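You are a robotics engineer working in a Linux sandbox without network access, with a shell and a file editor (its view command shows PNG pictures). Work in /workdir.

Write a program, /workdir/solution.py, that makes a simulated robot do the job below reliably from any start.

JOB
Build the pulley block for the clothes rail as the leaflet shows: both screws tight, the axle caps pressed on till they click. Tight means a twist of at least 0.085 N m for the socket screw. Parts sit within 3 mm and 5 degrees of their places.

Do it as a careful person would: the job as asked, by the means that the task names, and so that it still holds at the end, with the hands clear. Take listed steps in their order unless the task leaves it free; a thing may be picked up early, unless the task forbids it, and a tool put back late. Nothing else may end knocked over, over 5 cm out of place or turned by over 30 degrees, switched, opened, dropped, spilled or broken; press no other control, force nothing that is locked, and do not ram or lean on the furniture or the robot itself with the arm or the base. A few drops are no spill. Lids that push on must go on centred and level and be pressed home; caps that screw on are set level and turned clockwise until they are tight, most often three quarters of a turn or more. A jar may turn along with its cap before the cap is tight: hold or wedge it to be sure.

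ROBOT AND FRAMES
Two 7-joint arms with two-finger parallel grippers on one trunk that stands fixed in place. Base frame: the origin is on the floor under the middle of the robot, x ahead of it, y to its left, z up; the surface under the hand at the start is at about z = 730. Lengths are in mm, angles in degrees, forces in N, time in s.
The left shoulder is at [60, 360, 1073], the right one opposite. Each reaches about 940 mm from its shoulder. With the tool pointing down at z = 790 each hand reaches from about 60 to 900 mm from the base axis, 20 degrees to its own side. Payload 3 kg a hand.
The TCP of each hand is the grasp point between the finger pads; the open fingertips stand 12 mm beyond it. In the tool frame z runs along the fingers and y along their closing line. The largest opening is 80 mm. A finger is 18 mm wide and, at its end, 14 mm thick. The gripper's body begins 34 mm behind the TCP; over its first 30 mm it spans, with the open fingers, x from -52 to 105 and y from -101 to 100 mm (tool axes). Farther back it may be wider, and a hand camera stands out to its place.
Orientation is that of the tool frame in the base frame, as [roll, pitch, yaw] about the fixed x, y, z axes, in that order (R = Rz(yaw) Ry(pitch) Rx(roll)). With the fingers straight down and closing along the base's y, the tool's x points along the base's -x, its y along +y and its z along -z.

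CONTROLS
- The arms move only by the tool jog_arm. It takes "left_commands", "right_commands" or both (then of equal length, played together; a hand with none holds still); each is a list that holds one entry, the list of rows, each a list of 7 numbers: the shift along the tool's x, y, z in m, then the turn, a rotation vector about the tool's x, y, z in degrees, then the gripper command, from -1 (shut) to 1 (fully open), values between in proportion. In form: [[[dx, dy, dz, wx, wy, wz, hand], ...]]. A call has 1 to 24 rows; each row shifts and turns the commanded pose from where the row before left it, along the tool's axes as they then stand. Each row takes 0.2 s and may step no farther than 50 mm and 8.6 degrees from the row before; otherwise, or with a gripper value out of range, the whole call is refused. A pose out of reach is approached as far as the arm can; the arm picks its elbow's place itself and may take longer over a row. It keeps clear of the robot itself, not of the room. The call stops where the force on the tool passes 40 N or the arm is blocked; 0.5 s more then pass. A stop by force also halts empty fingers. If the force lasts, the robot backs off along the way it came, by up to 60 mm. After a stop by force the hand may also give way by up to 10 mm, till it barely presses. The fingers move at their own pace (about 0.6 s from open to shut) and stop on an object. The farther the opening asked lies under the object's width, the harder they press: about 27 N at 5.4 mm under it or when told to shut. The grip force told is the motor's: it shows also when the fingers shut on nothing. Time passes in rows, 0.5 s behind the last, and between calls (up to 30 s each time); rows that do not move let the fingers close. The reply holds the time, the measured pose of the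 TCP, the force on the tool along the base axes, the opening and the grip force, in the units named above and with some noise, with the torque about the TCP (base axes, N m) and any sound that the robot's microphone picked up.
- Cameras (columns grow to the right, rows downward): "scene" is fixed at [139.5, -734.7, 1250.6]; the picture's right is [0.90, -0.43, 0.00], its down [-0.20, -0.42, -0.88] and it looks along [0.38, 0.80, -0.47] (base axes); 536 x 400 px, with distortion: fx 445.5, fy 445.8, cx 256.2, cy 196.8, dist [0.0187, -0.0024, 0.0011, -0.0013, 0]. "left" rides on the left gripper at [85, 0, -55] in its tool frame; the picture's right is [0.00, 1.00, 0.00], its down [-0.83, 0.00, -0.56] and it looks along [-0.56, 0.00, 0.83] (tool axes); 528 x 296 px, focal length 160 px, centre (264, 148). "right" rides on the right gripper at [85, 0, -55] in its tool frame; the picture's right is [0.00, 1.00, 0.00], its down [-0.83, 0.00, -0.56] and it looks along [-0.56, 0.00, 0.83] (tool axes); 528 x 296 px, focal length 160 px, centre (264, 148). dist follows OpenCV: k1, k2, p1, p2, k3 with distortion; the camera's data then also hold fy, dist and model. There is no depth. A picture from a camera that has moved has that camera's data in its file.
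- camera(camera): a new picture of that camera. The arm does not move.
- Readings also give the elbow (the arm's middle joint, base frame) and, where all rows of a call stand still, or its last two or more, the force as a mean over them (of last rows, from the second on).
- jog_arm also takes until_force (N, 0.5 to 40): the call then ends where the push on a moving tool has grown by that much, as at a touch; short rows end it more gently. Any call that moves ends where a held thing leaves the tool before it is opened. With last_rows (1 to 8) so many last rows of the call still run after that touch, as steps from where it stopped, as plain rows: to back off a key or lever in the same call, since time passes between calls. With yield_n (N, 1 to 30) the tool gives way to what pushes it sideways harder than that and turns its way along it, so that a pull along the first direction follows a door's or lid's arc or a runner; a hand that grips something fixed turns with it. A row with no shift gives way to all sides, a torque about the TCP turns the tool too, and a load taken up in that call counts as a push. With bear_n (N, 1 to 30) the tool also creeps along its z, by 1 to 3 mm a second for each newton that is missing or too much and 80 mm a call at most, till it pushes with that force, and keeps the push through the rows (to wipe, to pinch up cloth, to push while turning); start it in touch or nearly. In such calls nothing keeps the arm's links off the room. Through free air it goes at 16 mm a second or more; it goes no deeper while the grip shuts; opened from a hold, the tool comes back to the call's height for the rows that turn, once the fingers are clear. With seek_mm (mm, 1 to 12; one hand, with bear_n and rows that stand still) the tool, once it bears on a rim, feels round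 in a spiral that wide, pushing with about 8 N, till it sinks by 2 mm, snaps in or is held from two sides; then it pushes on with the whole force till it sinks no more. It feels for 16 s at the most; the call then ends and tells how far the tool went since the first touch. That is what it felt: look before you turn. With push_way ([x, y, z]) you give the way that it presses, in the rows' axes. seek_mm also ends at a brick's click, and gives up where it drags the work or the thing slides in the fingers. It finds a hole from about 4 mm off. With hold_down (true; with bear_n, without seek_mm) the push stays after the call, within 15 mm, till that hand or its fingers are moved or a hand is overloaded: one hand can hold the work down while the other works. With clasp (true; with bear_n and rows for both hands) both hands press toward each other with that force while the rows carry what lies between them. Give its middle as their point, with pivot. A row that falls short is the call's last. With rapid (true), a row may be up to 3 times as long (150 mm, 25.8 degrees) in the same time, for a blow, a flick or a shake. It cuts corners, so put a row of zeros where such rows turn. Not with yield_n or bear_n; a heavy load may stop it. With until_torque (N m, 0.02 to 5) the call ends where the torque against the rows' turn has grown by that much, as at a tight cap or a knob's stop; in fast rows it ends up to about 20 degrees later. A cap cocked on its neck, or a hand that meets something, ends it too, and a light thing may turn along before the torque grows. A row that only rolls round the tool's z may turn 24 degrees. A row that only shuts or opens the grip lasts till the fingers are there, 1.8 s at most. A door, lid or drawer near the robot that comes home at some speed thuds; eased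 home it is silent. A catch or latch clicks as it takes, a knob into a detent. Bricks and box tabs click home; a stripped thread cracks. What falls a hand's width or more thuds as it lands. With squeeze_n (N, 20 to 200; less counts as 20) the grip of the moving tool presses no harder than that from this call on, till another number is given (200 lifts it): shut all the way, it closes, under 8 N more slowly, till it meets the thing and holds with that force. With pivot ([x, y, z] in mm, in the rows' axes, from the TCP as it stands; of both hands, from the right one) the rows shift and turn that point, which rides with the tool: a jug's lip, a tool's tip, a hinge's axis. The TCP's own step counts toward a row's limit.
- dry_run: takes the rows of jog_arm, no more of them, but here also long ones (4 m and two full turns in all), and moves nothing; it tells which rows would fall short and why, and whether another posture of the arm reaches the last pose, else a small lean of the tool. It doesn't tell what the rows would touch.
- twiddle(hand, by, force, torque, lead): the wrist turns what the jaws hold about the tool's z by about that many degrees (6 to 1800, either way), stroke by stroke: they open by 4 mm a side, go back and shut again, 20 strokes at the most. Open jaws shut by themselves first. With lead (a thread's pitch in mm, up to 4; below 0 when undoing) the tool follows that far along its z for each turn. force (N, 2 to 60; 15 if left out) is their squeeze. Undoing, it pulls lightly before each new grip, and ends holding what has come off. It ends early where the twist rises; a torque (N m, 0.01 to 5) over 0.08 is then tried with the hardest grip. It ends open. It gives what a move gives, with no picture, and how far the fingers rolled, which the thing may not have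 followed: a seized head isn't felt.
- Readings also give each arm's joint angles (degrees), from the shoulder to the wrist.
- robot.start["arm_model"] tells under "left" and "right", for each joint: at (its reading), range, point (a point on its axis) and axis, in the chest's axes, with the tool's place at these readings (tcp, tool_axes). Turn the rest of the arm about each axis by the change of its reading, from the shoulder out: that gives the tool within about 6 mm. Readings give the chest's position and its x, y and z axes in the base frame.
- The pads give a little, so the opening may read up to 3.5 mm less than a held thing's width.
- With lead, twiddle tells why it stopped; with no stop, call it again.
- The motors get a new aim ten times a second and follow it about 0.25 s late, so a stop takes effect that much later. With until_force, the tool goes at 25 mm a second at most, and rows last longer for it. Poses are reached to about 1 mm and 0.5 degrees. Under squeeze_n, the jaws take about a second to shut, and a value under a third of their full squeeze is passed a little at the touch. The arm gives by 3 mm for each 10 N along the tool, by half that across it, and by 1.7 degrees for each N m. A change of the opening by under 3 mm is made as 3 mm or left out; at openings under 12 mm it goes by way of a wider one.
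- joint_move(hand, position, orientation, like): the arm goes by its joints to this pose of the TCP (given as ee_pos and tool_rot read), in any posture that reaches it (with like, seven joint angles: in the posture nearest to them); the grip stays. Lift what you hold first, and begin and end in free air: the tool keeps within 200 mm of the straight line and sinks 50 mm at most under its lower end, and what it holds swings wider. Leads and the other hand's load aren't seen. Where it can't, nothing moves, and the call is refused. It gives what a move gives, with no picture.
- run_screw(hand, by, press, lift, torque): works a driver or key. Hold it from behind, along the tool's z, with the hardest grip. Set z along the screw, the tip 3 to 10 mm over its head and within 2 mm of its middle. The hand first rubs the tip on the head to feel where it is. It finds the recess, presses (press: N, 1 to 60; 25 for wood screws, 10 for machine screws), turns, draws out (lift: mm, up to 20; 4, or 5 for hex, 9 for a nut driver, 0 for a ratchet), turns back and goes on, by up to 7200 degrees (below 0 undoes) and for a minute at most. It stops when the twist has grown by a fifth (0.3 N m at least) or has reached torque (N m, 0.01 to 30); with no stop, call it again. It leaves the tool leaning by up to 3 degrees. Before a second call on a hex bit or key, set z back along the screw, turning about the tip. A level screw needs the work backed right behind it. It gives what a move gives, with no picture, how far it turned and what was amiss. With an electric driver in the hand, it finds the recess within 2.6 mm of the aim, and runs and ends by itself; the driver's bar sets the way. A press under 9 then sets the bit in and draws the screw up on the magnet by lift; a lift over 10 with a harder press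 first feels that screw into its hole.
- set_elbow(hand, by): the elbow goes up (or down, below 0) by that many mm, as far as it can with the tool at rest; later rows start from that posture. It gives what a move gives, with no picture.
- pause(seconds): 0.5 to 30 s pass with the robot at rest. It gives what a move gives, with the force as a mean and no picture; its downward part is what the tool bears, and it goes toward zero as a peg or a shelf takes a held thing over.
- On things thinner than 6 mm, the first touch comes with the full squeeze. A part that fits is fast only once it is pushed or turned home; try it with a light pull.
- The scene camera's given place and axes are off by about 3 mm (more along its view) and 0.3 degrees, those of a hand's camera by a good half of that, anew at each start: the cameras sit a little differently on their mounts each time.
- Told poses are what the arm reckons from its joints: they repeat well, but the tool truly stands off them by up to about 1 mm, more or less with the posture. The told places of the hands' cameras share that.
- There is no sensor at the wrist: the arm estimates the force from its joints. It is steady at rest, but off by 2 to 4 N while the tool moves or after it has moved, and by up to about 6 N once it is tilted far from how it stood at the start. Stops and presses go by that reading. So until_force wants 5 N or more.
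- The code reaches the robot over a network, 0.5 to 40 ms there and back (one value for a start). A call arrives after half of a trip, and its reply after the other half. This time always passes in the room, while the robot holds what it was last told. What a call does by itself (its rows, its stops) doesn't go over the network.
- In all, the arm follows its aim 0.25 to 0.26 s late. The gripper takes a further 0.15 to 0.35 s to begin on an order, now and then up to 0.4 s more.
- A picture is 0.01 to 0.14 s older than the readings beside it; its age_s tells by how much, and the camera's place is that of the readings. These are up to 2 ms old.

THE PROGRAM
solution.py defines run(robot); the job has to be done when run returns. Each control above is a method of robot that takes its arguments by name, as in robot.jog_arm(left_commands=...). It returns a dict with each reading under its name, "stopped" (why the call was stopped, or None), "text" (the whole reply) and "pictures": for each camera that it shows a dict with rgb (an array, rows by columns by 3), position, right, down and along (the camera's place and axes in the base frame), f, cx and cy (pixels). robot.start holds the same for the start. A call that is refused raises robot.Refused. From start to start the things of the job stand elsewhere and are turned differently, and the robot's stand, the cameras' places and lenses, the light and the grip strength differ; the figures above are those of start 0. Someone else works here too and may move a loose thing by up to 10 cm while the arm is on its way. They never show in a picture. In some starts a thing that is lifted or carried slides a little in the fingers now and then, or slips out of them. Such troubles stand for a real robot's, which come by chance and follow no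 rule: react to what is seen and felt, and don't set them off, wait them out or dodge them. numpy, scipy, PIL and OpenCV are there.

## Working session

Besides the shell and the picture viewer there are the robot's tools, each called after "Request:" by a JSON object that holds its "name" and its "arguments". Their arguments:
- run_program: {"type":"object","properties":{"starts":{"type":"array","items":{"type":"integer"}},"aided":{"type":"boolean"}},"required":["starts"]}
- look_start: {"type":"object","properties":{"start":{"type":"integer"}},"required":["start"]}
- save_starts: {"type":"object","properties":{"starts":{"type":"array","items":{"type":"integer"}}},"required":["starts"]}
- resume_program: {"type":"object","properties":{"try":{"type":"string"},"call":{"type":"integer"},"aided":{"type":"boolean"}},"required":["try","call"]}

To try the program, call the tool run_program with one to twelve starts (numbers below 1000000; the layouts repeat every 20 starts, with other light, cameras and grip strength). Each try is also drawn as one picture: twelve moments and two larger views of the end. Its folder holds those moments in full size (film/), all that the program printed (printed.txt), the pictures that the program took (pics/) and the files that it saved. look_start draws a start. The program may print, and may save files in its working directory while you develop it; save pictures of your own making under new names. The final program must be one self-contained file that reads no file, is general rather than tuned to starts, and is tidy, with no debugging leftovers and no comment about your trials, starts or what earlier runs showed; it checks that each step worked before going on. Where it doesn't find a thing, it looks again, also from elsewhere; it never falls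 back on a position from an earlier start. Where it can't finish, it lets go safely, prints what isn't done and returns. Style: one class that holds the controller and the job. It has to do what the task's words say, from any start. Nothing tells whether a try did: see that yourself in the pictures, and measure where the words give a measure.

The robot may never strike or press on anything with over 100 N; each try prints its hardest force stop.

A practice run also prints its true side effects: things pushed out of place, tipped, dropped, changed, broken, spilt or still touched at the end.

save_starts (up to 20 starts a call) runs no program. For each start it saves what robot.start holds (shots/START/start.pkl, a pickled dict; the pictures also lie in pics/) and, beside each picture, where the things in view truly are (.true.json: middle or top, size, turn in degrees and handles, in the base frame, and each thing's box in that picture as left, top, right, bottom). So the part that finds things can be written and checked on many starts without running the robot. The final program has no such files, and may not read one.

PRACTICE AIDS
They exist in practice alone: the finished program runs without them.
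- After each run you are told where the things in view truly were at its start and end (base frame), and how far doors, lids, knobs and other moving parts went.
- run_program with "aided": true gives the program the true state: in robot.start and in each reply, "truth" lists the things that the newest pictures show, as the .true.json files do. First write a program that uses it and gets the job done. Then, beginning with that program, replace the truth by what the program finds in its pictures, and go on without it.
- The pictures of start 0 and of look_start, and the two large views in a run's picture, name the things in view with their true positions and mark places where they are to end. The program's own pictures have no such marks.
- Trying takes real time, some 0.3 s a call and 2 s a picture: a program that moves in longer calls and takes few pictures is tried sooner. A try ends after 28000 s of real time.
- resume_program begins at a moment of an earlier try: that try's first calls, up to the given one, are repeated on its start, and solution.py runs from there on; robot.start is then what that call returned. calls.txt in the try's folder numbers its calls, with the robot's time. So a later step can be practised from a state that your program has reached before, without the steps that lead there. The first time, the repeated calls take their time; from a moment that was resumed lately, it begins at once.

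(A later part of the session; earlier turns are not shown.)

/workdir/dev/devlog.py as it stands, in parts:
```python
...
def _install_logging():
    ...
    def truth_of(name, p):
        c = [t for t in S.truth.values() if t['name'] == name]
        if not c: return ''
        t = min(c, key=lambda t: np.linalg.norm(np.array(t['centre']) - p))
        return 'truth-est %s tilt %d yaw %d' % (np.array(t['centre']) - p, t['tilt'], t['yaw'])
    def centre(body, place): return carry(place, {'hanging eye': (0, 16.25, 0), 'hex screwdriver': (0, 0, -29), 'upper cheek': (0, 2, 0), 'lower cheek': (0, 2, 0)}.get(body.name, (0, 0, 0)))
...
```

Request:
{"name": "run_program", "arguments": {"starts": [192,193,194,195,196,197,198,199,200,201,202,203], "aided": true}}

```text
start 192: the program ran to its end; ended at 1326 s after 718 calls; force stops 0; side effects: none; picture: runs/028_start192/film.png
truly, at the start (base frame, mm): upper cheek middle [623.0, -49.0, 758.0], turned -90.0 degrees; axle middle [445.0, 115.0, 769.0], turned -90.0 degrees; flanged bush middle [473.0, 252.0, 744.0], turned -38.0 degrees; large sheave middle [618.0, 82.0, 749.0], turned 177.0 degrees; axle middle [500.0, 115.0, 769.0], turned -90.0 degrees; flanged bush middle [368.0, -16.0, 751.0], turned -177.0 degrees; small sheave middle [607.0, 283.0, 737.0], turned -176.0 degrees; hanging eye middle [396.0, -173.0, 753.0], turned 113.0 degrees; spacer middle [322.0, -126.0, 753.0], turned -73.0 degrees; axle cap middle [355.0, -312.0, 748.0], turned 87.0 degrees; socket screw middle [495.0, -215.0, 769.0], turned -90.0 degrees; axle cap middle [370.0, -233.0, 748.0], turned 170.0 degrees; socket screw middle [545.0, -215.0, 769.0], turned -90.0 degrees; hex screwdriver middle [590.0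, -305.0, 815.0], turned -90.0 degrees; lower cheek middle [525.0, -49.0, 748.0], turned -90.0 degrees; pulley board middle [495.0, -50.0, 760.0], turned -90.0 degrees
truly, at the end (base frame, mm): upper cheek middle [525.0, -50.0, 778.0], turned -91.0 degrees; axle middle [525.0, -76.0, 769.0], turned -92.0 degrees; large sheave middle [526.0, -27.0, 763.0], turned 169.0 degrees; axle middle [526.0, -26.0, 769.0], turned -83.0 degrees; small sheave middle [525.0, -77.0, 763.0], turned 164.0 degrees; hanging eye middle [527.0, 35.0, 761.0], turned -91.0 degrees; spacer middle [524.0, -116.0, 761.0], turned -77.0 degrees; axle cap middle [525.0, -76.0, 791.0], turned 101.0 degrees; socket screw middle [524.0, -116.0, 767.0], turned 52.0 degrees; axle cap middle [526.0, -26.0, 791.0], turned 169.0 degrees; socket screw middle [526.0, 20.0, 767.0], turned 55.0 degrees; hex screwdriver middle [590.0, -305.0, 815.0], turned -175.0 degrees
drill upper cheek upper cheek hex screwdriver
Trying to fit the upper cheek: DRILL the upper cheek slipped
Trying to fit the upper cheek: DRILL the upper cheek slipped
Trying to tighten a screw: DRILL the hex screwdriver slipped
Trying to tighten a screw: the hex screwdriver does not go into its seat
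The pulley block is built.

start 193: the program ran to its end; ended at 1503 s after 580 calls; force stops 0; side effects: none; picture: runs/028_start193/film.png
truly, at the start (base frame, mm): upper cheek middle [573.0, 51.0, 758.0], turned -90.0 degrees; axle middle [395.0, 215.0, 769.0], turned -90.0 degrees; flanged bush middle [382.0, 153.0, 751.0], turned 158.0 degrees; large sheave middle [593.0, 336.0, 749.0], turned 65.0 degrees; axle middle [450.0, 215.0, 769.0], turned -90.0 degrees; flanged bush middle [439.0, 329.0, 751.0], turned 38.0 degrees; small sheave middle [562.0, 212.0, 749.0], turned -105.0 degrees; hanging eye middle [330.0, 312.0, 753.0], turned -20.0 degrees; spacer middle [323.0, -146.0, 753.0], turned 150.0 degrees; axle cap middle [457.0, -64.0, 748.0], turned -85.0 degrees; socket screw middle [445.0, -115.0, 769.0], turned -90.0 degrees; axle cap middle [491.0, -310.0, 736.0], turned 163.0 degrees; socket screw middle [495.0, -115.0, 769.0], turned -90.0 degrees; hex screwdriver middle [540.0, -205.0, 815.0], turned -90.0 degrees; lower cheek middle [475.0, 51.0, 748.0], turned -90.0 degrees; pulley leaflet middle [770.0, 102.0, 863.0], turned -94.0 degrees
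truly, at the end (base frame, mm): upper cheek middle [437.0, 73.0, 764.0], turned -89.0 degrees; axle middle [475.0, 24.0, 769.0], turned 133.0 degrees; flanged bush middle [476.0, 74.0, 763.0], turned 164.0 degrees; large sheave middle [476.0, 74.0, 763.0], turned 62.0 degrees; axle middle [476.0, 74.0, 769.0], turned -87.0 degrees; flanged bush middle [475.0, 24.0, 763.0], turned 29.0 degrees; small sheave middle [475.0, 24.0, 763.0], turned -105.0 degrees; hanging eye middle [476.0, 135.0, 761.0], turned -90.0 degrees; spacer middle [476.0, -16.0, 761.0], turned 150.0 degrees; axle cap middle [457.0, -64.0, 748.0], turned -85.0 degrees; socket screw middle [445.0, -115.0, 769.0], turned -90.0 degrees; axle cap middle [491.0, -310.0, 736.0], turned 163.0 degrees; socket screw middle [495.0, -115.0, 769.0], turned -90.0 degrees; hex screwdriver middle [540.0, -205.0, 815.0], turned -90.0 degrees; pulley board middle [445.0, 50.0, 760.0], turned -90.0 degrees; lower cheek middle [476.0, 50.0, 748.0], turned -90.0 degrees
drill upper cheek upper cheek axle
Trying to fit the axle: DRILL the axle slipped
Trying to fit the flanged bush: the flanged bush slipped from the fingers
Trying to fit the upper cheek: DRILL the upper cheek slipped
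Trying to fit the upper cheek: DRILL the upper cheek slipped
Trying to fit the upper cheek: the right hand did not get through
Trying to fit the upper cheek: the upper cheek does not come to stand upright
tions)
                   ~~~~~~~~~~~~~~~~~~^^^^^^^^^^^^^^^^^^^^^^^^^^^^^^^^^^^^^^^^^^^^^^^^^^^^
  File "solution.py", line 1405, in call
    if S.b.reading['clock'] > LIMIT: raise TimeoutError('dev limit')
                                     ^^^^^^^^^^^^^^^^^^^^^^^^^^^^^^^
TimeoutError: dev limit

start 194: the program ran to its end; ended at 1122 s after 588 calls; force stops 0; side effects: none; picture: runs/028_start194/film.png
truly, at the start (base frame, mm): upper cheek middle [573.0, 1.0, 758.0], turned -90.0 degrees; axle middle [395.0, 165.0, 769.0], turned -90.0 degrees; flanged bush middle [366.0, 227.0, 751.0], turned -112.0 degrees; large sheave middle [554.0, 278.0, 749.0], turned -151.0 degrees; axle middle [450.0, 165.0, 769.0], turned -90.0 degrees; flanged bush middle [420.0, 118.0, 751.0], turned -33.0 degrees; small sheave middle [524.0, 162.0, 749.0], turned -175.0 degrees; hanging eye middle [335.0, 23.0, 753.0], turned -18.0 degrees; spacer middle [277.0, -87.0, 753.0], turned -175.0 degrees; axle cap middle [452.0, -339.0, 736.0], turned -138.0 degrees; socket screw middle [445.0, -165.0, 769.0], turned -90.0 degrees; axle cap middle [331.0, -204.0, 748.0], turned -107.0 degrees; socket screw middle [495.0, -165.0, 769.0], turned -90.0 degrees; hex screwdriver middle [540.0, -255.0, 815.0], turned -90.0 degrees; lower cheek middle [475.0, 1.0, 748.0], turned -90.0 degrees; pulley board middle [445.0, 0.0, 760.0], turned -90.0 degrees
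truly, at the end (base frame, mm): upper cheek middle [475.0, 2.0, 778.0], turned -90.0 degrees; axle middle [475.0, -25.0, 769.0], turned -90.0 degrees; large sheave middle [475.0, 25.0, 763.0], turned -125.0 degrees; axle middle [475.0, 24.0, 769.0], turned -80.0 degrees; small sheave middle [475.0, -25.0, 763.0], turned -174.0 degrees; hanging eye middle [476.0, 86.0, 761.0], turned -91.0 degrees; spacer middle [474.0, -66.0, 761.0], turned -170.0 degrees; axle cap middle [475.0, 24.0, 791.0], turned -128.0 degrees; socket screw middle [474.0, -66.0, 767.0], turned 75.0 degrees; axle cap middle [475.0, -25.0, 791.0], turned -108.0 degrees; socket screw middle [476.0, 70.0, 767.0], turned 83.0 degrees; hex screwdriver middle [540.0, -256.0, 815.0], turned -90.0 degrees
drill upper cheek upper cheek socket screw
Trying to find the bench and the parts: the pictures of the cheeks do not agree
Trying to fit the upper cheek: DRILL the upper cheek slipped
Trying to fit the upper cheek: DRILL the upper cheek slipped
Trying to insert a screw: DRILL the socket screw slipped
Trying to tighten a screw: the driver missed the socket
The pulley block is built.

start 195: the program ran to its end; ended at 842 s after 495 calls; force stops 1, the hardest at 40 N; side effects: none; picture: runs/028_start195/film.png
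truly, at the start (base frame, mm): upper cheek middle [573.0, -49.0, 758.0], turned -90.0 degrees; axle middle [395.0, 115.0, 769.0], turned -90.0 degrees; flanged bush middle [356.0, 161.0, 751.0], turned 21.0 degrees; large sheave middle [603.0, 211.0, 749.0], turned 167.0 degrees; axle middle [450.0, 115.0, 769.0], turned -90.0 degrees; flanged bush middle [302.0, 128.0, 751.0], turned 160.0 degrees; small sheave middle [512.0, 136.0, 749.0], turned -179.0 degrees; hanging eye middle [455.0, 282.0, 741.0], turned 59.0 degrees; spacer middle [397.0, 24.0, 753.0], turned 46.0 degrees; axle cap middle [350.0, -170.0, 748.0], turned 127.0 degrees; socket screw middle [445.0, -215.0, 769.0], turned -90.0 degrees; axle cap middle [355.0, -387.0, 736.0], turned -93.0 degrees; socket screw middle [495.0, -215.0, 769.0], turned -90.0 degrees; hex screwdriver middle [540.0, -305.0, 815.0], turned -90.0 degrees; lower cheek middle [475.0, -49.0, 748.0], turned -90.0 degrees; pulley board middle [445.0, -50.0, 760.0], turned -90.0 degrees
truly, at the end (base frame, mm): upper cheek middle [475.0, -50.0, 778.0], turned -90.0 degrees; axle middle [475.0, -76.0, 769.0], turned -84.0 degrees; large sheave middle [475.0, -26.0, 763.0], turned 125.0 degrees; axle middle [475.0, -26.0, 769.0], turned -81.0 degrees; small sheave middle [475.0, -77.0, 763.0], turned 180.0 degrees; hanging eye middle [476.0, 35.0, 761.0], turned -91.0 degrees; spacer middle [474.0, -116.0, 761.0], turned 46.0 degrees; axle cap middle [475.0, -76.0, 791.0], turned 127.0 degrees; socket screw middle [474.0, -116.0, 767.0], turned 92.0 degrees; axle cap middle [475.0, -26.0, 792.0], turned -78.0 degrees; hex screwdriver middle [540.0, -307.0, 815.0], turned -90.0 degrees
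drill upper cheek upper cheek hex screwdriver
Trying to fit the hanging eye: the hanging eye is not in its seat
Trying to fit the hanging eye: the hanging eye does not go into its seat
Trying to fit the upper cheek: DRILL the upper cheek slipped
The pulley block is built.

start 196: the program ran to its end; ended at 1059 s after 597 calls; force stops 1, the hardest at 40 N; side effects: none; picture: runs/028_start196/film.png
truly, at the start (base frame, mm): upper cheek middle [573.0, -49.0, 758.0], turned -90.0 degrees; axle middle [395.0, 115.0, 769.0], turned -90.0 degrees; flanged bush middle [294.0, -57.0, 751.0], turned -65.0 degrees; large sheave middle [580.0, 257.0, 744.0], turned 126.0 degrees; axle middle [450.0, 115.0, 769.0], turned -90.0 degrees; flanged bush middle [331.0, 106.0, 751.0], turned -30.0 degrees; small sheave middle [565.0, 179.0, 749.0], turned -124.0 degrees; hanging eye middle [335.0, 181.0, 753.0], turned -5.0 degrees; spacer middle [435.0, 262.0, 740.0], turned -3.0 degrees; axle cap middle [372.0, -185.0, 748.0], turned -47.0 degrees; socket screw middle [445.0, -215.0, 769.0], turned -90.0 degrees; axle cap middle [393.0, -146.0, 748.0], turned -122.0 degrees; socket screw middle [495.0, -215.0, 769.0], turned -90.0 degrees; hex screwdriver middle [540.0, -305.0, 815.0], turned -90.0 degrees; pulley leaflet middle [776.0, -161.0, 863.0], turned -83.0 degrees; lower cheek middle [475.0, -49.0, 748.0], turned -90.0 degrees
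truly, at the end (base frame, mm): upper cheek middle [475.0, -48.0, 778.0], turned -91.0 degrees; axle middle [475.0, -75.0, 769.0], turned -92.0 degrees; large sheave middle [475.0, -25.0, 763.0], turned 61.0 degrees; axle middle [475.0, -25.0, 769.0], turned -86.0 degrees; hanging eye middle [476.0, 36.0, 761.0], turned -91.0 degrees; spacer middle [474.0, -115.0, 761.0], turned 12.0 degrees; axle cap middle [475.0, -25.0, 791.0], turned -48.0 degrees; socket screw middle [474.0, -116.0, 767.0], turned 70.0 degrees; axle cap middle [475.0, -75.0, 791.0], turned -122.0 degrees; socket screw middle [476.0, 20.0, 767.0], turned 70.0 degrees; hex screwdriver middle [541.0, -305.0, 815.0], turned 140.0 degrees
drill upper cheek upper cheek hex screwdriver
Trying to fit the spacer: the spacer does not go into its seat
Trying to tighten a screw: DRILL the hex screwdriver slipped
Trying to tighten a screw: the hex screwdriver does not come to stand upright
The pulley block is built.

start 197: the program ran to its end; ended at 1320 s after 695 calls; force stops 0; side effects: none; picture: runs/028_start197/film.png
truly, at the start (base frame, mm): upper cheek middle [573.0, -49.0, 758.0], turned -90.0 degrees; axle middle [395.0, 115.0, 769.0], turned -90.0 degrees; flanged bush middle [338.0, 37.0, 751.0], turned 24.0 degrees; large sheave middle [578.0, 256.0, 745.0], turned 159.0 degrees; axle middle [450.0, 115.0, 769.0], turned -90.0 degrees; flanged bush middle [473.0, 263.0, 739.0], turned -143.0 degrees; small sheave middle [580.0, -212.0, 749.0], turned 103.0 degrees; hanging eye middle [278.0, -13.0, 753.0], turned -91.0 degrees; spacer middle [425.0, -169.0, 753.0], turned 39.0 degrees; axle cap middle [333.0, -43.0, 748.0], turned -73.0 degrees; socket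 screw middle [445.0, -215.0, 769.0], turned -90.0 degrees; axle cap middle [336.0, -224.0, 748.0], turned -44.0 degrees; socket screw middle [495.0, -215.0, 769.0], turned -90.0 degrees; hex screwdriver middle [540.0, -305.0, 815.0], turned -90.0 degrees; pulley leaflet middle [772.0, -134.0, 863.0], turned -98.0 degrees; lower cheek middle [475.0, -49.0, 748.0], turned -90.0 degrees
truly, at the end (base frame, mm): upper cheek middle [485.0, -44.0, 783.0], turned -105.0 degrees; axle middle [479.0, -69.0, 773.0], turned -105.0 degrees; flanged bush middle [493.0, -21.0, 769.0], turned 4.0 degrees; large sheave middle [492.0, -22.0, 769.0], turned 38.0 degrees; axle middle [492.0, -21.0, 775.0], turned -113.0 degrees; flanged bush middle [480.0, -69.0, 767.0], turned -157.0 degrees; small sheave middle [479.0, -69.0, 768.0], turned 134.0 degrees; hanging eye middle [509.0, 38.0, 769.0], turned -105.0 degrees; spacer middle [470.0, -108.0, 764.0], turned 30.0 degrees; axle cap middle [333.0, -43.0, 748.0], turned -73.0 degrees; socket screw middle [469.0, -108.0, 770.0], turned 72.0 degrees; axle cap middle [335.0, -231.0, 748.0], turned 45.0 degrees; socket screw middle [504.0, 23.0, 774.0], turned 78.0 degrees; hex screwdriver middle [540.0, -305.0, 815.0], turned -89.0 degrees
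drill upper cheek upper cheek hex screwdriver
Trying to fit the upper cheek: DRILL the upper cheek slipped
Trying to tighten a screw: DRILL the hex screwdriver slipped
Trying to tighten a screw: the driver missed the socket
Trying to set an axle cap on: the axle cap does not go into its seat
Trying to set an axle cap on: the axle cap does not go into its seat
Trying to set an axle cap on: the axle cap does not go into its seat
Trying to set an axle cap on: the axle cap does not go into its seat
Trying to set an axle cap on: the axle cap does not go into its seat
Trying to set an axle cap on: the axle cap does not go into its seat
Trying to set an axle cap on: the axle cap does not go into its seat
Trying to set an axle cap on: the axle cap does not go into its seat
Trying to set an axle cap on: the axle cap does not go into its seat
Not done: set an axle cap on; press an axle cap home; set an axle cap on; press an axle cap home

start 198: the program ran to its end; ended at 1514 s after 573 calls; force stops 0; side effects: none; picture: runs/028_start198/film.png
truly, at the start (base frame, mm): upper cheek middle [673.0, 51.0, 758.0], turned -90.0 degrees; axle middle [495.0, 215.0, 769.0], turned -90.0 degrees; flanged bush middle [529.0, 366.0, 739.0], turned 32.0 degrees; large sheave middle [714.0, 361.0, 744.0], turned -59.0 degrees; axle middle [550.0, 215.0, 769.0], turned -90.0 degrees; flanged bush middle [449.0, 365.0, 739.0], turned 1.0 degrees; small sheave middle [691.0, 260.0, 749.0], turned 73.0 degrees; hanging eye middle [419.0, 109.0, 753.0], turned 123.0 degrees; spacer middle [493.0, -276.0, 741.0], turned 0.0 degrees; axle cap middle [407.0, -19.0, 748.0], turned 29.0 degrees; socket screw middle [545.0, -115.0, 769.0], turned -90.0 degrees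; axle cap middle [495.0, -148.0, 748.0], turned 61.0 degrees; socket screw middle [595.0, -115.0, 769.0], turned -90.0 degrees; hex screwdriver middle [640.0, -205.0, 815.0], turned -90.0 degrees; lower cheek middle [575.0, 51.0, 748.0], turned -90.0 degrees; pulley board middle [545.0, 50.0, 760.0], turned -90.0 degrees
truly, at the end (base frame, mm): upper cheek middle [612.0, 57.0, 764.0], turned -96.0 degrees; axle middle [575.0, 25.0, 769.0], turned -90.0 degrees; flanged bush middle [574.0, 75.0, 763.0], turned 34.0 degrees; large sheave middle [574.0, 75.0, 763.0], turned -25.0 degrees; axle middle [575.0, 75.0, 769.0], turned -100.0 degrees; flanged bush middle [574.0, 25.0, 763.0], turned 2.0 degrees; small sheave middle [574.0, 25.0, 763.0], turned 27.0 degrees; hanging eye middle [575.0, 137.0, 761.0], turned -91.0 degrees; spacer middle [574.0, -15.0, 761.0], turned 15.0 degrees; axle cap middle [407.0, -19.0, 748.0], turned 29.0 degrees; socket screw middle [545.0, -115.0, 769.0], turned -90.0 degrees; axle cap middle [495.0, -148.0, 748.0], turned 61.0 degrees; socket screw middle [595.0, -115.0, 769.0], turned -90.0 degrees; lower cheek middle [575.0, 52.0, 748.0], turned -90.0 degrees; pulley board middle [545.0, 50.0, 760.0], turned -90.0 degrees; pulley leaflet middle [878.0, 54.0, 863.0], turned -96.0 degrees
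drill upper cheek upper cheek hex screwdriver
Trying to fit the axle: the axle slipped from the fingers
Trying to fit the upper cheek: DRILL the upper cheek slipped
Trying to fit the upper cheek: the upper cheek does not come to stand upright
Trying to fit the upper cheek: the upper cheek does not come to stand upright
tions)
                   ~~~~~~~~~~~~~~~~~~^^^^^^^^^^^^^^^^^^^^^^^^^^^^^^^^^^^^^^^^^^^^^^^^^^^^
  File "solution.py", line 1405, in call
    if S.b.reading['clock'] > LIMIT: raise TimeoutError('dev limit')
                                     ^^^^^^^^^^^^^^^^^^^^^^^^^^^^^^^
TimeoutError: dev limit

start 199: the program ran to its end; ended at 900 s after 541 calls; force stops 2, the hardest at 40 N; side effects: none; picture: runs/028_start199/film.png
truly, at the start (base frame, mm): upper cheek middle [573.0, 51.0, 758.0], turned -90.0 degrees; axle middle [395.0, 215.0, 769.0], turned -90.0 degrees; flanged bush middle [481.0, 251.0, 751.0], turned 18.0 degrees; large sheave middle [561.0, 348.0, 747.0], turned 15.0 degrees; axle middle [450.0, 215.0, 769.0], turned -90.0 degrees; flanged bush middle [294.0, 84.0, 751.0], turned -95.0 degrees; small sheave middle [561.0, 193.0, 749.0], turned 144.0 degrees; hanging eye middle [321.0, 152.0, 753.0], turned 32.0 degrees; spacer middle [447.0, 176.0, 753.0], turned 166.0 degrees; axle cap middle [421.0, 67.0, 748.0], turned 49.0 degrees; socket screw middle [445.0, -115.0, 769.0], turned -90.0 degrees; axle cap middle [327.0, -188.0, 748.0], turned -112.0 degrees; socket screw middle [495.0, -115.0, 769.0], turned -90.0 degrees; hex screwdriver middle [540.0, -205.0, 815.0], turned -90.0 degrees; lower cheek middle [475.0, 51.0, 748.0], turned -90.0 degrees; pulley board middle [445.0, 50.0, 760.0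], turned -90.0 degrees
truly, at the end (base frame, mm): upper cheek middle [476.0, 51.0, 778.0], turned -90.0 degrees; axle middle [476.0, 24.0, 769.0], turned -88.0 degrees; large sheave middle [475.0, 74.0, 763.0], turned -78.0 degrees; axle middle [475.0, 74.0, 769.0], turned -88.0 degrees; hanging eye middle [474.0, 136.0, 761.0], turned -89.0 degrees; spacer middle [476.0, -16.0, 761.0], turned -107.0 degrees; axle cap middle [421.0, 67.0, 748.0], turned 49.0 degrees; socket screw middle [445.0, -115.0, 769.0], turned -90.0 degrees; axle cap middle [327.0, -188.0, 748.0], turned -112.0 degrees; socket screw middle [473.0, 143.0, 784.0], turned 48.0 degrees; hex screwdriver middle [540.0, -205.0, 815.0], turned -90.0 degrees
drill upper cheek upper cheek socket screw
Trying to fit the spacer: the spacer does not go into its seat
Trying to fit the upper cheek: DRILL the upper cheek slipped
Trying to insert a screw: DRILL the socket screw slipped
Trying to insert a screw: the hand met something on its way down
Trying to insert a screw: the hand met something on its way down
Trying to insert a screw: the hand met something on its way down
Trying to insert a screw: the hand met something on its way down
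Trying to insert a screw: the hand met something on its way down
Trying to insert a screw: the hand met something on its way down
Trying to insert a screw: the hand met something on its way down
Trying to insert a screw: the hand met something on its way down
Not done: insert a screw; insert a screw; run a screw in; run a screw in; tighten a screw; tighten a screw; put the screwdriver back; set an axle cap on; press an axle cap home; set an axle cap on; press an axle cap home

start 200: the program ran to its end; ended at 806 s after 445 calls; force stops 0; side effects: none; picture: runs/028_start200/film.png
truly, at the start (base frame, mm): upper cheek middle [573.0, 1.0, 758.0], turned -90.0 degrees; axle middle [395.0, 165.0, 769.0], turned -90.0 degrees; flanged bush middle [277.0, 128.0, 751.0], turned 54.0 degrees; large sheave middle [606.0, 285.0, 749.0], turned -171.0 degrees; axle middle [450.0, 165.0, 769.0], turned -90.0 degrees; flanged bush middle [376.0, -12.0, 751.0], turned 100.0 degrees; small sheave middle [585.0, 192.0, 749.0], turned 137.0 degrees; hanging eye middle [471.0, 339.0, 741.0], turned -49.0 degrees; spacer middle [364.0, -314.0, 741.0], turned 142.0 degrees; axle cap middle [306.0, -115.0, 748.0], turned -177.0 degrees; socket screw middle [445.0, -165.0, 769.0], turned -90.0 degrees; axle cap middle [483.0, -209.0, 748.0], turned 33.0 degrees; socket screw middle [495.0, -165.0, 769.0], turned -90.0 degrees; hex screwdriver middle [540.0, -255.0, 815.0], turned -90.0 degrees; lower cheek middle [475.0, 1.0, 748.0], turned -90.0 degrees; pulley board middle [445.0, 0.0, 760.0], turned -90.0 degrees
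truly, at the end (base frame, mm): upper cheek middle [476.0, 3.0, 778.0], turned -91.0 degrees; axle middle [475.0, -25.0, 769.0], turned -89.0 degrees; large sheave middle [476.0, 25.0, 763.0], turned 145.0 degrees; axle middle [476.0, 25.0, 769.0], turned -94.0 degrees; flanged bush middle [476.0, 25.0, 763.0], turned 100.0 degrees; small sheave middle [475.0, -25.0, 763.0], turned 89.0 degrees; hanging eye middle [477.0, 86.0, 761.0], turned -91.0 degrees; spacer middle [475.0, -65.0, 761.0], turned 144.0 degrees; axle cap middle [475.0, -25.0, 791.0], turned -177.0 degrees; socket screw middle [474.0, -65.0, 767.0], turned 83.0 degrees; axle cap middle [476.0, 25.0, 791.0], turned 32.0 degrees; socket screw middle [476.0, 71.0, 767.0], turned 93.0 degrees; hex screwdriver middle [540.0, -255.0, 815.0], turned -45.0 degrees
drill upper cheek upper cheek hex screwdriver
Trying to fit the upper cheek: DRILL the upper cheek slipped
Trying to tighten a screw: DRILL the hex screwdriver slipped
The pulley block is built.

start 201: the program ran to its end; ended at 723 s after 409 calls; force stops 0; side effects: none; picture: runs/028_start201/film.png
truly, at the start (base frame, mm): upper cheek middle [573.0, 1.0, 758.0], turned -90.0 degrees; axle middle [395.0, 165.0, 769.0], turned -90.0 degrees; flanged bush middle [376.0, 312.0, 739.0], turned 107.0 degrees; large sheave middle [607.0, 289.0, 749.0], turned -106.0 degrees; axle middle [450.0, 165.0, 769.0], turned -90.0 degrees; flanged bush middle [302.0, 29.0, 751.0], turned -95.0 degrees; small sheave middle [524.0, 324.0, 737.0], turned -62.0 degrees; hanging eye middle [303.0, 122.0, 753.0], turned -144.0 degrees; spacer middle [305.0, -99.0, 753.0], turned 123.0 degrees; axle cap middle [381.0,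 -210.0, 748.0], turned 69.0 degrees; socket screw middle [445.0, -165.0, 769.0], turned -90.0 degrees; axle cap middle [461.0, -346.0, 736.0], turned -120.0 degrees; socket screw middle [495.0, -165.0, 769.0], turned -90.0 degrees; hex screwdriver middle [540.0, -255.0, 815.0], turned -90.0 degrees; lower cheek middle [475.0, 1.0, 748.0], turned -90.0 degrees; pulley board middle [445.0, 0.0, 760.0], turned -90.0 degrees
truly, at the end (base frame, mm): upper cheek middle [475.0, 2.0, 778.0], turned -91.0 degrees; axle middle [475.0, -25.0, 769.0], turned -89.0 degrees; large sheave middle [475.0, 25.0, 763.0], turned -151.0 degrees; axle middle [475.0, 25.0, 769.0], turned -90.0 degrees; hanging eye middle [476.0, 86.0, 761.0], turned -91.0 degrees; spacer middle [474.0, -65.0, 761.0], turned 122.0 degrees; axle cap middle [475.0, -25.0, 791.0], turned 68.0 degrees; axle cap middle [475.0, 25.0, 791.0], turned -120.0 degrees; socket screw middle [476.0, 71.0, 767.0], turned 143.0 degrees; hex screwdriver middle [540.0, -257.0, 815.0], turned -90.0 degrees
drill upper cheek upper cheek socket screw
Trying to fit the upper cheek: DRILL the upper cheek slipped
Trying to insert a screw: DRILL the socket screw slipped
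The pulley block is built.

start 202: the program ran to its end; ended at 1106 s after 610 calls; force stops 0; side effects: none; picture: runs/028_start202/film.png
truly, at the start (base frame, mm): upper cheek middle [573.0, -49.0, 758.0], turned -90.0 degrees; axle middle [395.0, 115.0, 769.0], turned -90.0 degrees; flanged bush middle [274.0, 46.0, 751.0], turned -74.0 degrees; large sheave middle [568.0, 109.0, 749.0], turned 171.0 degrees; axle middle [450.0, 115.0, 769.0], turned -90.0 degrees; flanged bush middle [417.0, 182.0, 751.0], turned 142.0 degrees; small sheave middle [610.0, 182.0, 749.0], turned 125.0 degrees; hanging eye middle [297.0, -100.0, 753.0], turned 65.0 degrees; spacer middle [307.0, -291.0, 753.0], turned 124.0 degrees; axle cap middle [379.0, -403.0, 736.0], turned 23.0 degrees; socket screw middle [445.0, -215.0, 769.0], turned -90.0 degrees; axle cap middle [444.0, -391.0, 736.0], turned -114.0 degrees; socket screw middle [495.0, -215.0, 769.0], turned -90.0 degrees; hex screwdriver middle [540.0, -305.0, 815.0], turned -90.0 degrees; lower cheek middle [475.0, -49.0, 748.0], turned -90.0 degrees; pulley board middle [445.0, -50.0, 760.0], turned -90.0 degrees
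truly, at the end (base frame, mm): upper cheek middle [474.0, -48.0, 778.0], turned -89.0 degrees; axle middle [475.0, -75.0, 769.0], turned -77.0 degrees; large sheave middle [475.0, -25.0, 763.0], turned -168.0 degrees; small sheave middle [475.0, -75.0, 763.0], turned 65.0 degrees; hanging eye middle [474.0, 36.0, 761.0], turned -90.0 degrees; axle cap middle [474.0, -25.0, 792.0], turned 53.0 degrees; socket screw middle [474.0, -115.0, 767.0], turned 70.0 degrees; axle cap middle [475.0, -75.0, 791.0], turned -127.0 degrees; socket screw middle [474.0, 21.0, 767.0], turned 47.0 degrees; hex screwdriver middle [541.0, -306.0, 815.0], turned -90.0 degrees
drill upper cheek upper cheek axle
Trying to fit the axle: DRILL the axle slipped
Trying to fit the upper cheek: DRILL the upper cheek slipped
Trying to fit the upper cheek: DRILL the upper cheek slipped
Trying to set an axle cap on: the axle cap is no longer where it was
Trying to set an axle cap on: the hand finds no room at the axle cap
The pulley block is built.

start 203: the program ran to its end; ended at 1493 s after 699 calls; force stops 1, the hardest at 40 N; side effects: none; picture: runs/028_start203/film.png
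truly, at the start (base frame, mm): upper cheek middle [573.0, 51.0, 758.0], turned -90.0 degrees; axle middle [395.0, 215.0, 769.0], turned -90.0 degrees; flanged bush middle [452.0, 392.0, 739.0], turned -77.0 degrees; large sheave middle [512.0, 306.0, 749.0], turned -34.0 degrees; axle middle [450.0, 215.0, 769.0], turned -90.0 degrees; flanged bush middle [296.0, 228.0, 751.0], turned 62.0 degrees; small sheave middle [593.0, 310.0, 749.0], turned -176.0 degrees; hanging eye middle [318.0, -23.0, 753.0], turned -77.0 degrees; spacer middle [352.0, -117.0, 753.0], turned 75.0 degrees; axle cap middle [491.0, -159.0, 748.0], turned -12.0 degrees; socket screw middle [445.0, -115.0, 769.0], turned -90.0 degrees; axle cap middle [308.0, -237.0, 748.0], turned -119.0 degrees; socket screw middle [495.0, -115.0, 769.0], turned -90.0 degrees; hex screwdriver middle [540.0, -205.0, 815.0], turned -90.0 degrees; pulley leaflet middle [783.0, 45.0, 863.0], turned -84.0 degrees; lower cheek middle [475.0, 51.0, 748.0], turned -90.0 degrees
truly, at the end (base frame, mm): upper cheek middle [476.0, 51.0, 778.0], turned -91.0 degrees; axle middle [475.0, 24.0, 769.0], turned -94.0 degrees; large sheave middle [476.0, 74.0, 763.0], turned -34.0 degrees; axle middle [475.0, 74.0, 769.0], turned -79.0 degrees; small sheave middle [475.0, 24.0, 763.0], turned 137.0 degrees; hanging eye middle [476.0, 135.0, 761.0], turned -91.0 degrees; spacer middle [474.0, -16.0, 761.0], turned 73.0 degrees; axle cap middle [475.0, 74.0, 791.0], turned -12.0 degrees; socket screw middle [474.0, -16.0, 767.0], turned 65.0 degrees; axle cap middle [475.0, 24.0, 791.0], turned -104.0 degrees; socket screw middle [476.0, 120.0, 767.0], turned 64.0 degrees; hex screwdriver middle [539.0, -207.0,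 815.0], turned 91.0 degrees
drill upper cheek upper cheek hex screwdriver
Trying to fit the flanged bush: the flanged bush slipped from the fingers
Trying to fit the upper cheek: DRILL the upper cheek slipped
Trying to fit the upper cheek: DRILL the upper cheek slipped
Trying to run a screw in: the hand was stopped in a stroke
Trying to tighten a screw: DRILL the hex screwdriver slipped
The pulley block is built.
```

```bash
cd /workdir; cd dev; for r in 193 198; do echo == $r; awk '/DROP upper/{f=1} f' ../runs/028_start$r/log.txt | grep -E "DROP|SNAG|SWEEP|TAKE|ways|recognise 2 upper|SET_DOWN|INSERT|U10|'until_force': 10" | sed -e "s/truth-est/T/; s/  */ /g; s/recognise 2 upper cheek/R/; s/\[(.*)\]//; s/moved//; s/{'until_force': \([0-9]*\)}/U\1/" | grep -v -E "share 0\.[012]" | cut -c1-130 | head -48; done
```

```text
== 193
 303 476.5 DROP upper cheek 3 7
 305 478.9 SNAG RuntimeError('DRILL the upper cheek slipped')
 310 484.2 R [515.6 52.9 763.6]  lean 41 share 0.38 merit 2.5  T [-0.6 0.1 0.4] tilt 41 yaw -96 5.4s
 314 510.6 R [515.6 52.5 763.7]  lean 41 share 0.37 merit 2.3  T [-0.6 0.5 0.3] tilt 41 yaw -96 7.5s
 335 562.1 R [515.7 52.9 763.7]  lean 40 share 0.46 merit 5.7  T [-0.7 0.1 0.3] tilt 41 yaw -96 7.7s
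 335 562.1 TAKE left upper cheek 
 335 562.1 ways 0 []
 335 562.1 SWEEP left upper cheek
 338 578.8 jog l 19 U10 [513.5 17.8 767.6] [-108.9 -0. -0. ] F [0.7, -1.2, 0.5] Mz 0.06 w 0.0 
 343 584.5 R [523.5 116. 754.8]  lean 15 share 0.58 merit 8.9  T [-0.5 1. 0.2] tilt 15 yaw -85 8.1s
 343 584.5 TAKE left upper cheek 
 343 584.5 ways 0 []
 343 584.5 SWEEP left upper cheek
 346 601.7 jog l 19 U10 [523.2 87.3 762.9] [-87.8 0.1 -0.1] F [1.0, -0.6, -0.4] Mz 0.05 w 0.0 
 351 607.4 R [523.8 185.2 754.2]  lean 13 share 0.61 merit 10.5  T [-0.8 0.8 -0.2] tilt 14 yaw -88 7.7s
 351 607.4 TAKE left upper cheek 
 356 623.8 ways 18 ('cost 12', array([-83.6, -19.5, -14.2]), array([-84.3, -20. , 0. ]), 'lean 0')
 356 623.8 SET_DOWN left 
 357 624.7 DROP upper cheek 5 15
 359 627.5 SNAG RuntimeError('DRILL the upper cheek slipped')
 364 633.6 R [ 284.9 -270.7 765.5]  lean 49 share 0.37 merit 0.9  T [152.1 343.7 -1.5] tilt 44 yaw -89 4.1s
 369 674.2 SNAG RuntimeError('the right hand did not get through')
 374 684.1 R [ 255.2 -335.4 753.1]  lean 51 share 0.31 merit 0.1  T [181.8 408.4 10.9] tilt 44 yaw -89 4.4s
 374 684.1 R [437.1 71.4 765. ]  lean 18 share 0.32 merit 0.7  T [-0.1 1.6 -1. ] tilt 44 yaw -89 5.3s
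 379 719.6 R [437.4 73. 764.6]  lean 44 share 0.48 merit 6.2  T [-0.4 0. -0.6] tilt 44 yaw -89 6.6s
 379 719.6 TAKE left upper cheek 
 379 719.6 ways 0 []
 379 719.6 SWEEP left upper cheek
 382 743.2 jog l 8 U10 [515.1 70.3 767.9] [-7.5 0.1 0.1] F [1.4, 0.0, 0.4] Mz -0.09 w 0.0 
 387 749.1 R [ 280. -287.7 761.2]  lean 50 share 0.36 merit 0.7  T [157. 360.7 2.8] tilt 44 yaw -89 3.9s
 387 749.1 R [439.1 72.5 762.3]  lean 31 share 0.42 merit 3.8  T [-2.1 0.5 1.7] tilt 44 yaw -89 5.4s
 391 781.7 R [437.5 72.6 764.8]  lean 44 share 0.47 merit 6.0  T [-0.5 0.4 -0.8] tilt 44 yaw -89 7.4s
 391 781.7 TAKE left upper cheek 
 391 781.7 ways 0 []
 391 781.7 SWEEP left upper cheek
 394 803.5 jog l 8 U10 [511.7 51.1 767.5] [-52.6 -0. -0. ] F [1.6, -1.6, -0.5] Mz -0.16 w 0.0 
 415 861.2 R [435.7 74.7 764.5]  lean 44 share 0.55 merit 6.2  T [ 1.3 -1.7 -0.5] tilt 44 yaw -89 4.3s
 415 861.2 R [435.1 73.1 767.2]  lean 30 share 0.46 merit 4.3  T [ 1.9 -0.1 -3.2] tilt 44 yaw -89 4.6s
 421 885.5 R [437.4 72.9 764.3]  lean 44 share 0.49 merit 6.6  T [-0.4 0.1 -0.3] tilt 44 yaw -89 7.9s
 421 885.5 TAKE left upper cheek 
 421 885.5 ways 0 []
 421 885.5 SWEEP left upper cheek
 424 910.0 jog l 8 U10 [515. 70.9 767. ] [-7.5 -0.1 0.1] F [0.4, -0.8, 0.6] Mz -0.05 w 0.0 
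 429 915.7 R [437.1 73.6 765.7]  lean 16 share 0.30 merit -0.1  T [-0.1 -0.6 -1.7] tilt 44 yaw -89 6.0s
 444 964.1 R [435.8 74.4 764.5]  lean 45 share 0.54 merit 6.1  T [ 1.2 -1.4 -0.5] tilt 44 yaw -89 4.0s
 444 964.1 R [435. 73.4 767.3]  lean 31 share 0.48 merit 4.6  T [ 2. -0.4 -3.3] tilt 44 yaw -89 4.2s
 450 987.7 R [437.4 73. 764.7]  lean 44 share 0.46 merit 5.7  T [-0.4 0. -0.7] tilt 44 yaw -89 6.2s
 450 987.7 TAKE left upper cheek 
== 198
 247 392.4 DROP upper cheek 3 7
 249 394.8 SNAG RuntimeError('DRILL the upper cheek slipped')
 254 400.0 R [ 381.3 -333.1 766.7]  lean 39 share 0.55 merit 2.2  T [230.7 390.1 -2.7] tilt 44 yaw -96 4.1s
 254 400.0 R [612.7 56.5 764.4]  lean 44 share 0.38 merit 2.6  T [-0.7 0.5 -0.4] tilt 44 yaw -96 5.3s
 258 426.0 R [612.6 56.3 764.5]  lean 44 share 0.43 merit 4.5  T [-0.6 0.7 -0.5] tilt 44 yaw -96 6.7s
 258 426.0 TAKE left upper cheek 
 258 426.0 ways 0 []
 258 426.0 SWEEP left upper cheek
 261 440.8 jog l 8 U10 [548.8 1. 767.6] [-118.9 0.1 -0.1] F [-0.6, 0.4, 0.5] Mz 0.0 w 0.0 
 266 446.4 R [612.5 56.3 764.3]  lean 44 share 0.43 merit 4.4  T [-0.5 0.7 -0.3] tilt 44 yaw -96 5.5s
 266 446.4 R [ 794. -351.2 825.3]  lean 12 share 0.35 merit 0.3  T [-182. 408.2 -61.3] tilt 44 yaw -96 4.1s
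 266 446.4 R [699.1 15.1 896.1]  lean 0 share 0.42 merit 1.2  T [ -87.1 41.9 -132.1] tilt 44 yaw -96 5.1s
 270 480.2 R [612.5 56.2 764.5]  lean 44 share 0.42 merit 4.1  T [-0.5 0.8 -0.5] tilt 44 yaw -96 6.8s
 285 506.7 R [615. 82.4 765.7]  lean 44 share 0.36 merit 1.5  T [ -3. -25.4 -1.7] tilt 44 yaw -96 4.3s
 291 531.5 R [612.6 56.5 764.5]  lean 44 share 0.46 merit 5.5  T [-0.6 0.5 -0.5] tilt 44 yaw -96 7.1s
 291 531.5 TAKE left upper cheek 
 291 531.5 ways 0 []
 291 531.5 SWEEP left upper cheek
 294 545.5 jog l 8 U10 [548.4 0.8 767.2] [-118.7 -0.4 -0.1] F [-1.3, -0.8, -0.3] Mz -0.17 w 0.0 
 299 551.5 R [ 345.5 -231.7 750.4]  lean 13 share 0.39 merit 1.2  T [266.5 288.7 13.6] tilt 44 yaw -96 3.9s
 299 551.5 R [612.6 56.4 764.3]  lean 43 share 0.48 merit 6.2  T [-0.6 0.6 -0.3] tilt 44 yaw -96 6.2s
 299 551.5 R [764.2 168.1 875.3]  lean 12 share 0.42 merit 0.7  T [-152.2 -111.1 -111.3] tilt 44 yaw -96 4.8s
 299 551.5 R [709.1 22.8 901. ]  lean 0 share 0.32 merit 0.1  T [ -97.1 34.2 -137. ] tilt 44 yaw -96 5.2s
 303 586.4 R [612.6 56.3 764.3]  lean 44 share 0.40 merit 3.5  T [-0.6 0.7 -0.3] tilt 44 yaw -96 6.7s
 318 613.3 R [612.4 56.7 765. ]  lean 44 share 0.48 merit 5.4  T [-0.4 0.3 -1. ] tilt 44 yaw -96 4.5s
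 318 613.3 R [615.1 81.2 765.2]  lean 44 share 0.37 merit 1.7  T [ -3.1 -24.2 -1.2] tilt 44 yaw -96 4.4s
 324 638.1 R [612.5 56.4 764.5]  lean 44 share 0.41 merit 3.8  T [-0.5 0.6 -0.5] tilt 44 yaw -96 6.8s
 328 649.1 R [612.7 56.3 764.6]  lean 44 share 0.44 merit 4.6  T [-0.7 0.7 -0.6] tilt 44 yaw -96 6.8s
 328 649.1 TAKE left upper cheek 
 328 649.1 ways 0 []
 328 649.1 SWEEP left upper cheek
 331 664.1 jog l 8 U10 [548.4 1. 768.4] [-118.9 -0.1 -0.1] F [-1.4, -1.6, -0.3] Mz -0.08 w 0.0 
 336 670.0 R [612.6 56.3 764.6]  lean 44 share 0.49 merit 6.5  T [-0.6 0.7 -0.6] tilt 44 yaw -96 5.6s
 336 670.0 R [612.6 56.3 764.6]  lean 44 share 0.49 merit 6.5  T [-0.6 0.7 -0.6] tilt 44 yaw -96 6.1s
 336 670.0 R [754.3 81.6 891. ]  lean 0 share 0.44 merit 0.7  T [-142.3 -24.6 -127. ] tilt 44 yaw -96 4.8s
 340 704.4 R [612.5 56.2 764.5]  lean 44 share 0.38 merit 2.7  T [-0.5 0.8 -0.5] tilt 44 yaw -96 6.6s
 355 730.8 R [612.4 57. 765.3]  lean 44 share 0.47 merit 5.2  T [-0.4 0. -1.3] tilt 44 yaw -96 4.2s
 355 730.8 R [615.2 81.9 765.2]  lean 44 share 0.36 merit 1.5  T [ -3.2 -24.9 -1.2] tilt 44 yaw -96 4.1s
 361 754.9 R [612.6 56.3 763.9]  lean 44 share 0.43 merit 4.5  T [-0.6 0.7 0.1] tilt 44 yaw -96 6.7s
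 361 754.9 TAKE left upper cheek 
 361 754.9 ways 0 []
 361 754.9 SWEEP left upper cheek
 364 768.7 jog l 8 U10 [548.9 0.3 767.7] [-118.8 -0.1 -0.3] F [-1.2, -0.4, -0.9] Mz 0.03 w 0.0 
 369 774.3 R [612.5 56.4 764.3]  lean 44 share 0.44 merit 5.0  T [-0.5 0.6 -0.3] tilt 44 yaw -96 5.2s
 369 774.3 R [ 771.3 -396.6 800.9]  lean 29 share 0.33 merit 0.3  T [-159.3 453.6 -36.9] tilt 44 yaw -96 4.3s
 369 774.3 R [703.3 15.5 896. ]  lean 0 share 0.39 merit 0.9  T [ -91.3 41.5 -132. ] tilt 44 yaw -96 4.6s
 369 774.3 R [764.5 171.6 895.3]  lean 21 share 0.41 merit 0.9  T [-152.5 -114.6 -131.3] tilt 44 yaw -96 4.7s
 373 806.6 R [612.7 56.3 764.6]  lean 44 share 0.43 merit 4.4  T [-0.7 0.7 -0.6] tilt 44 yaw -96 6.7s
```

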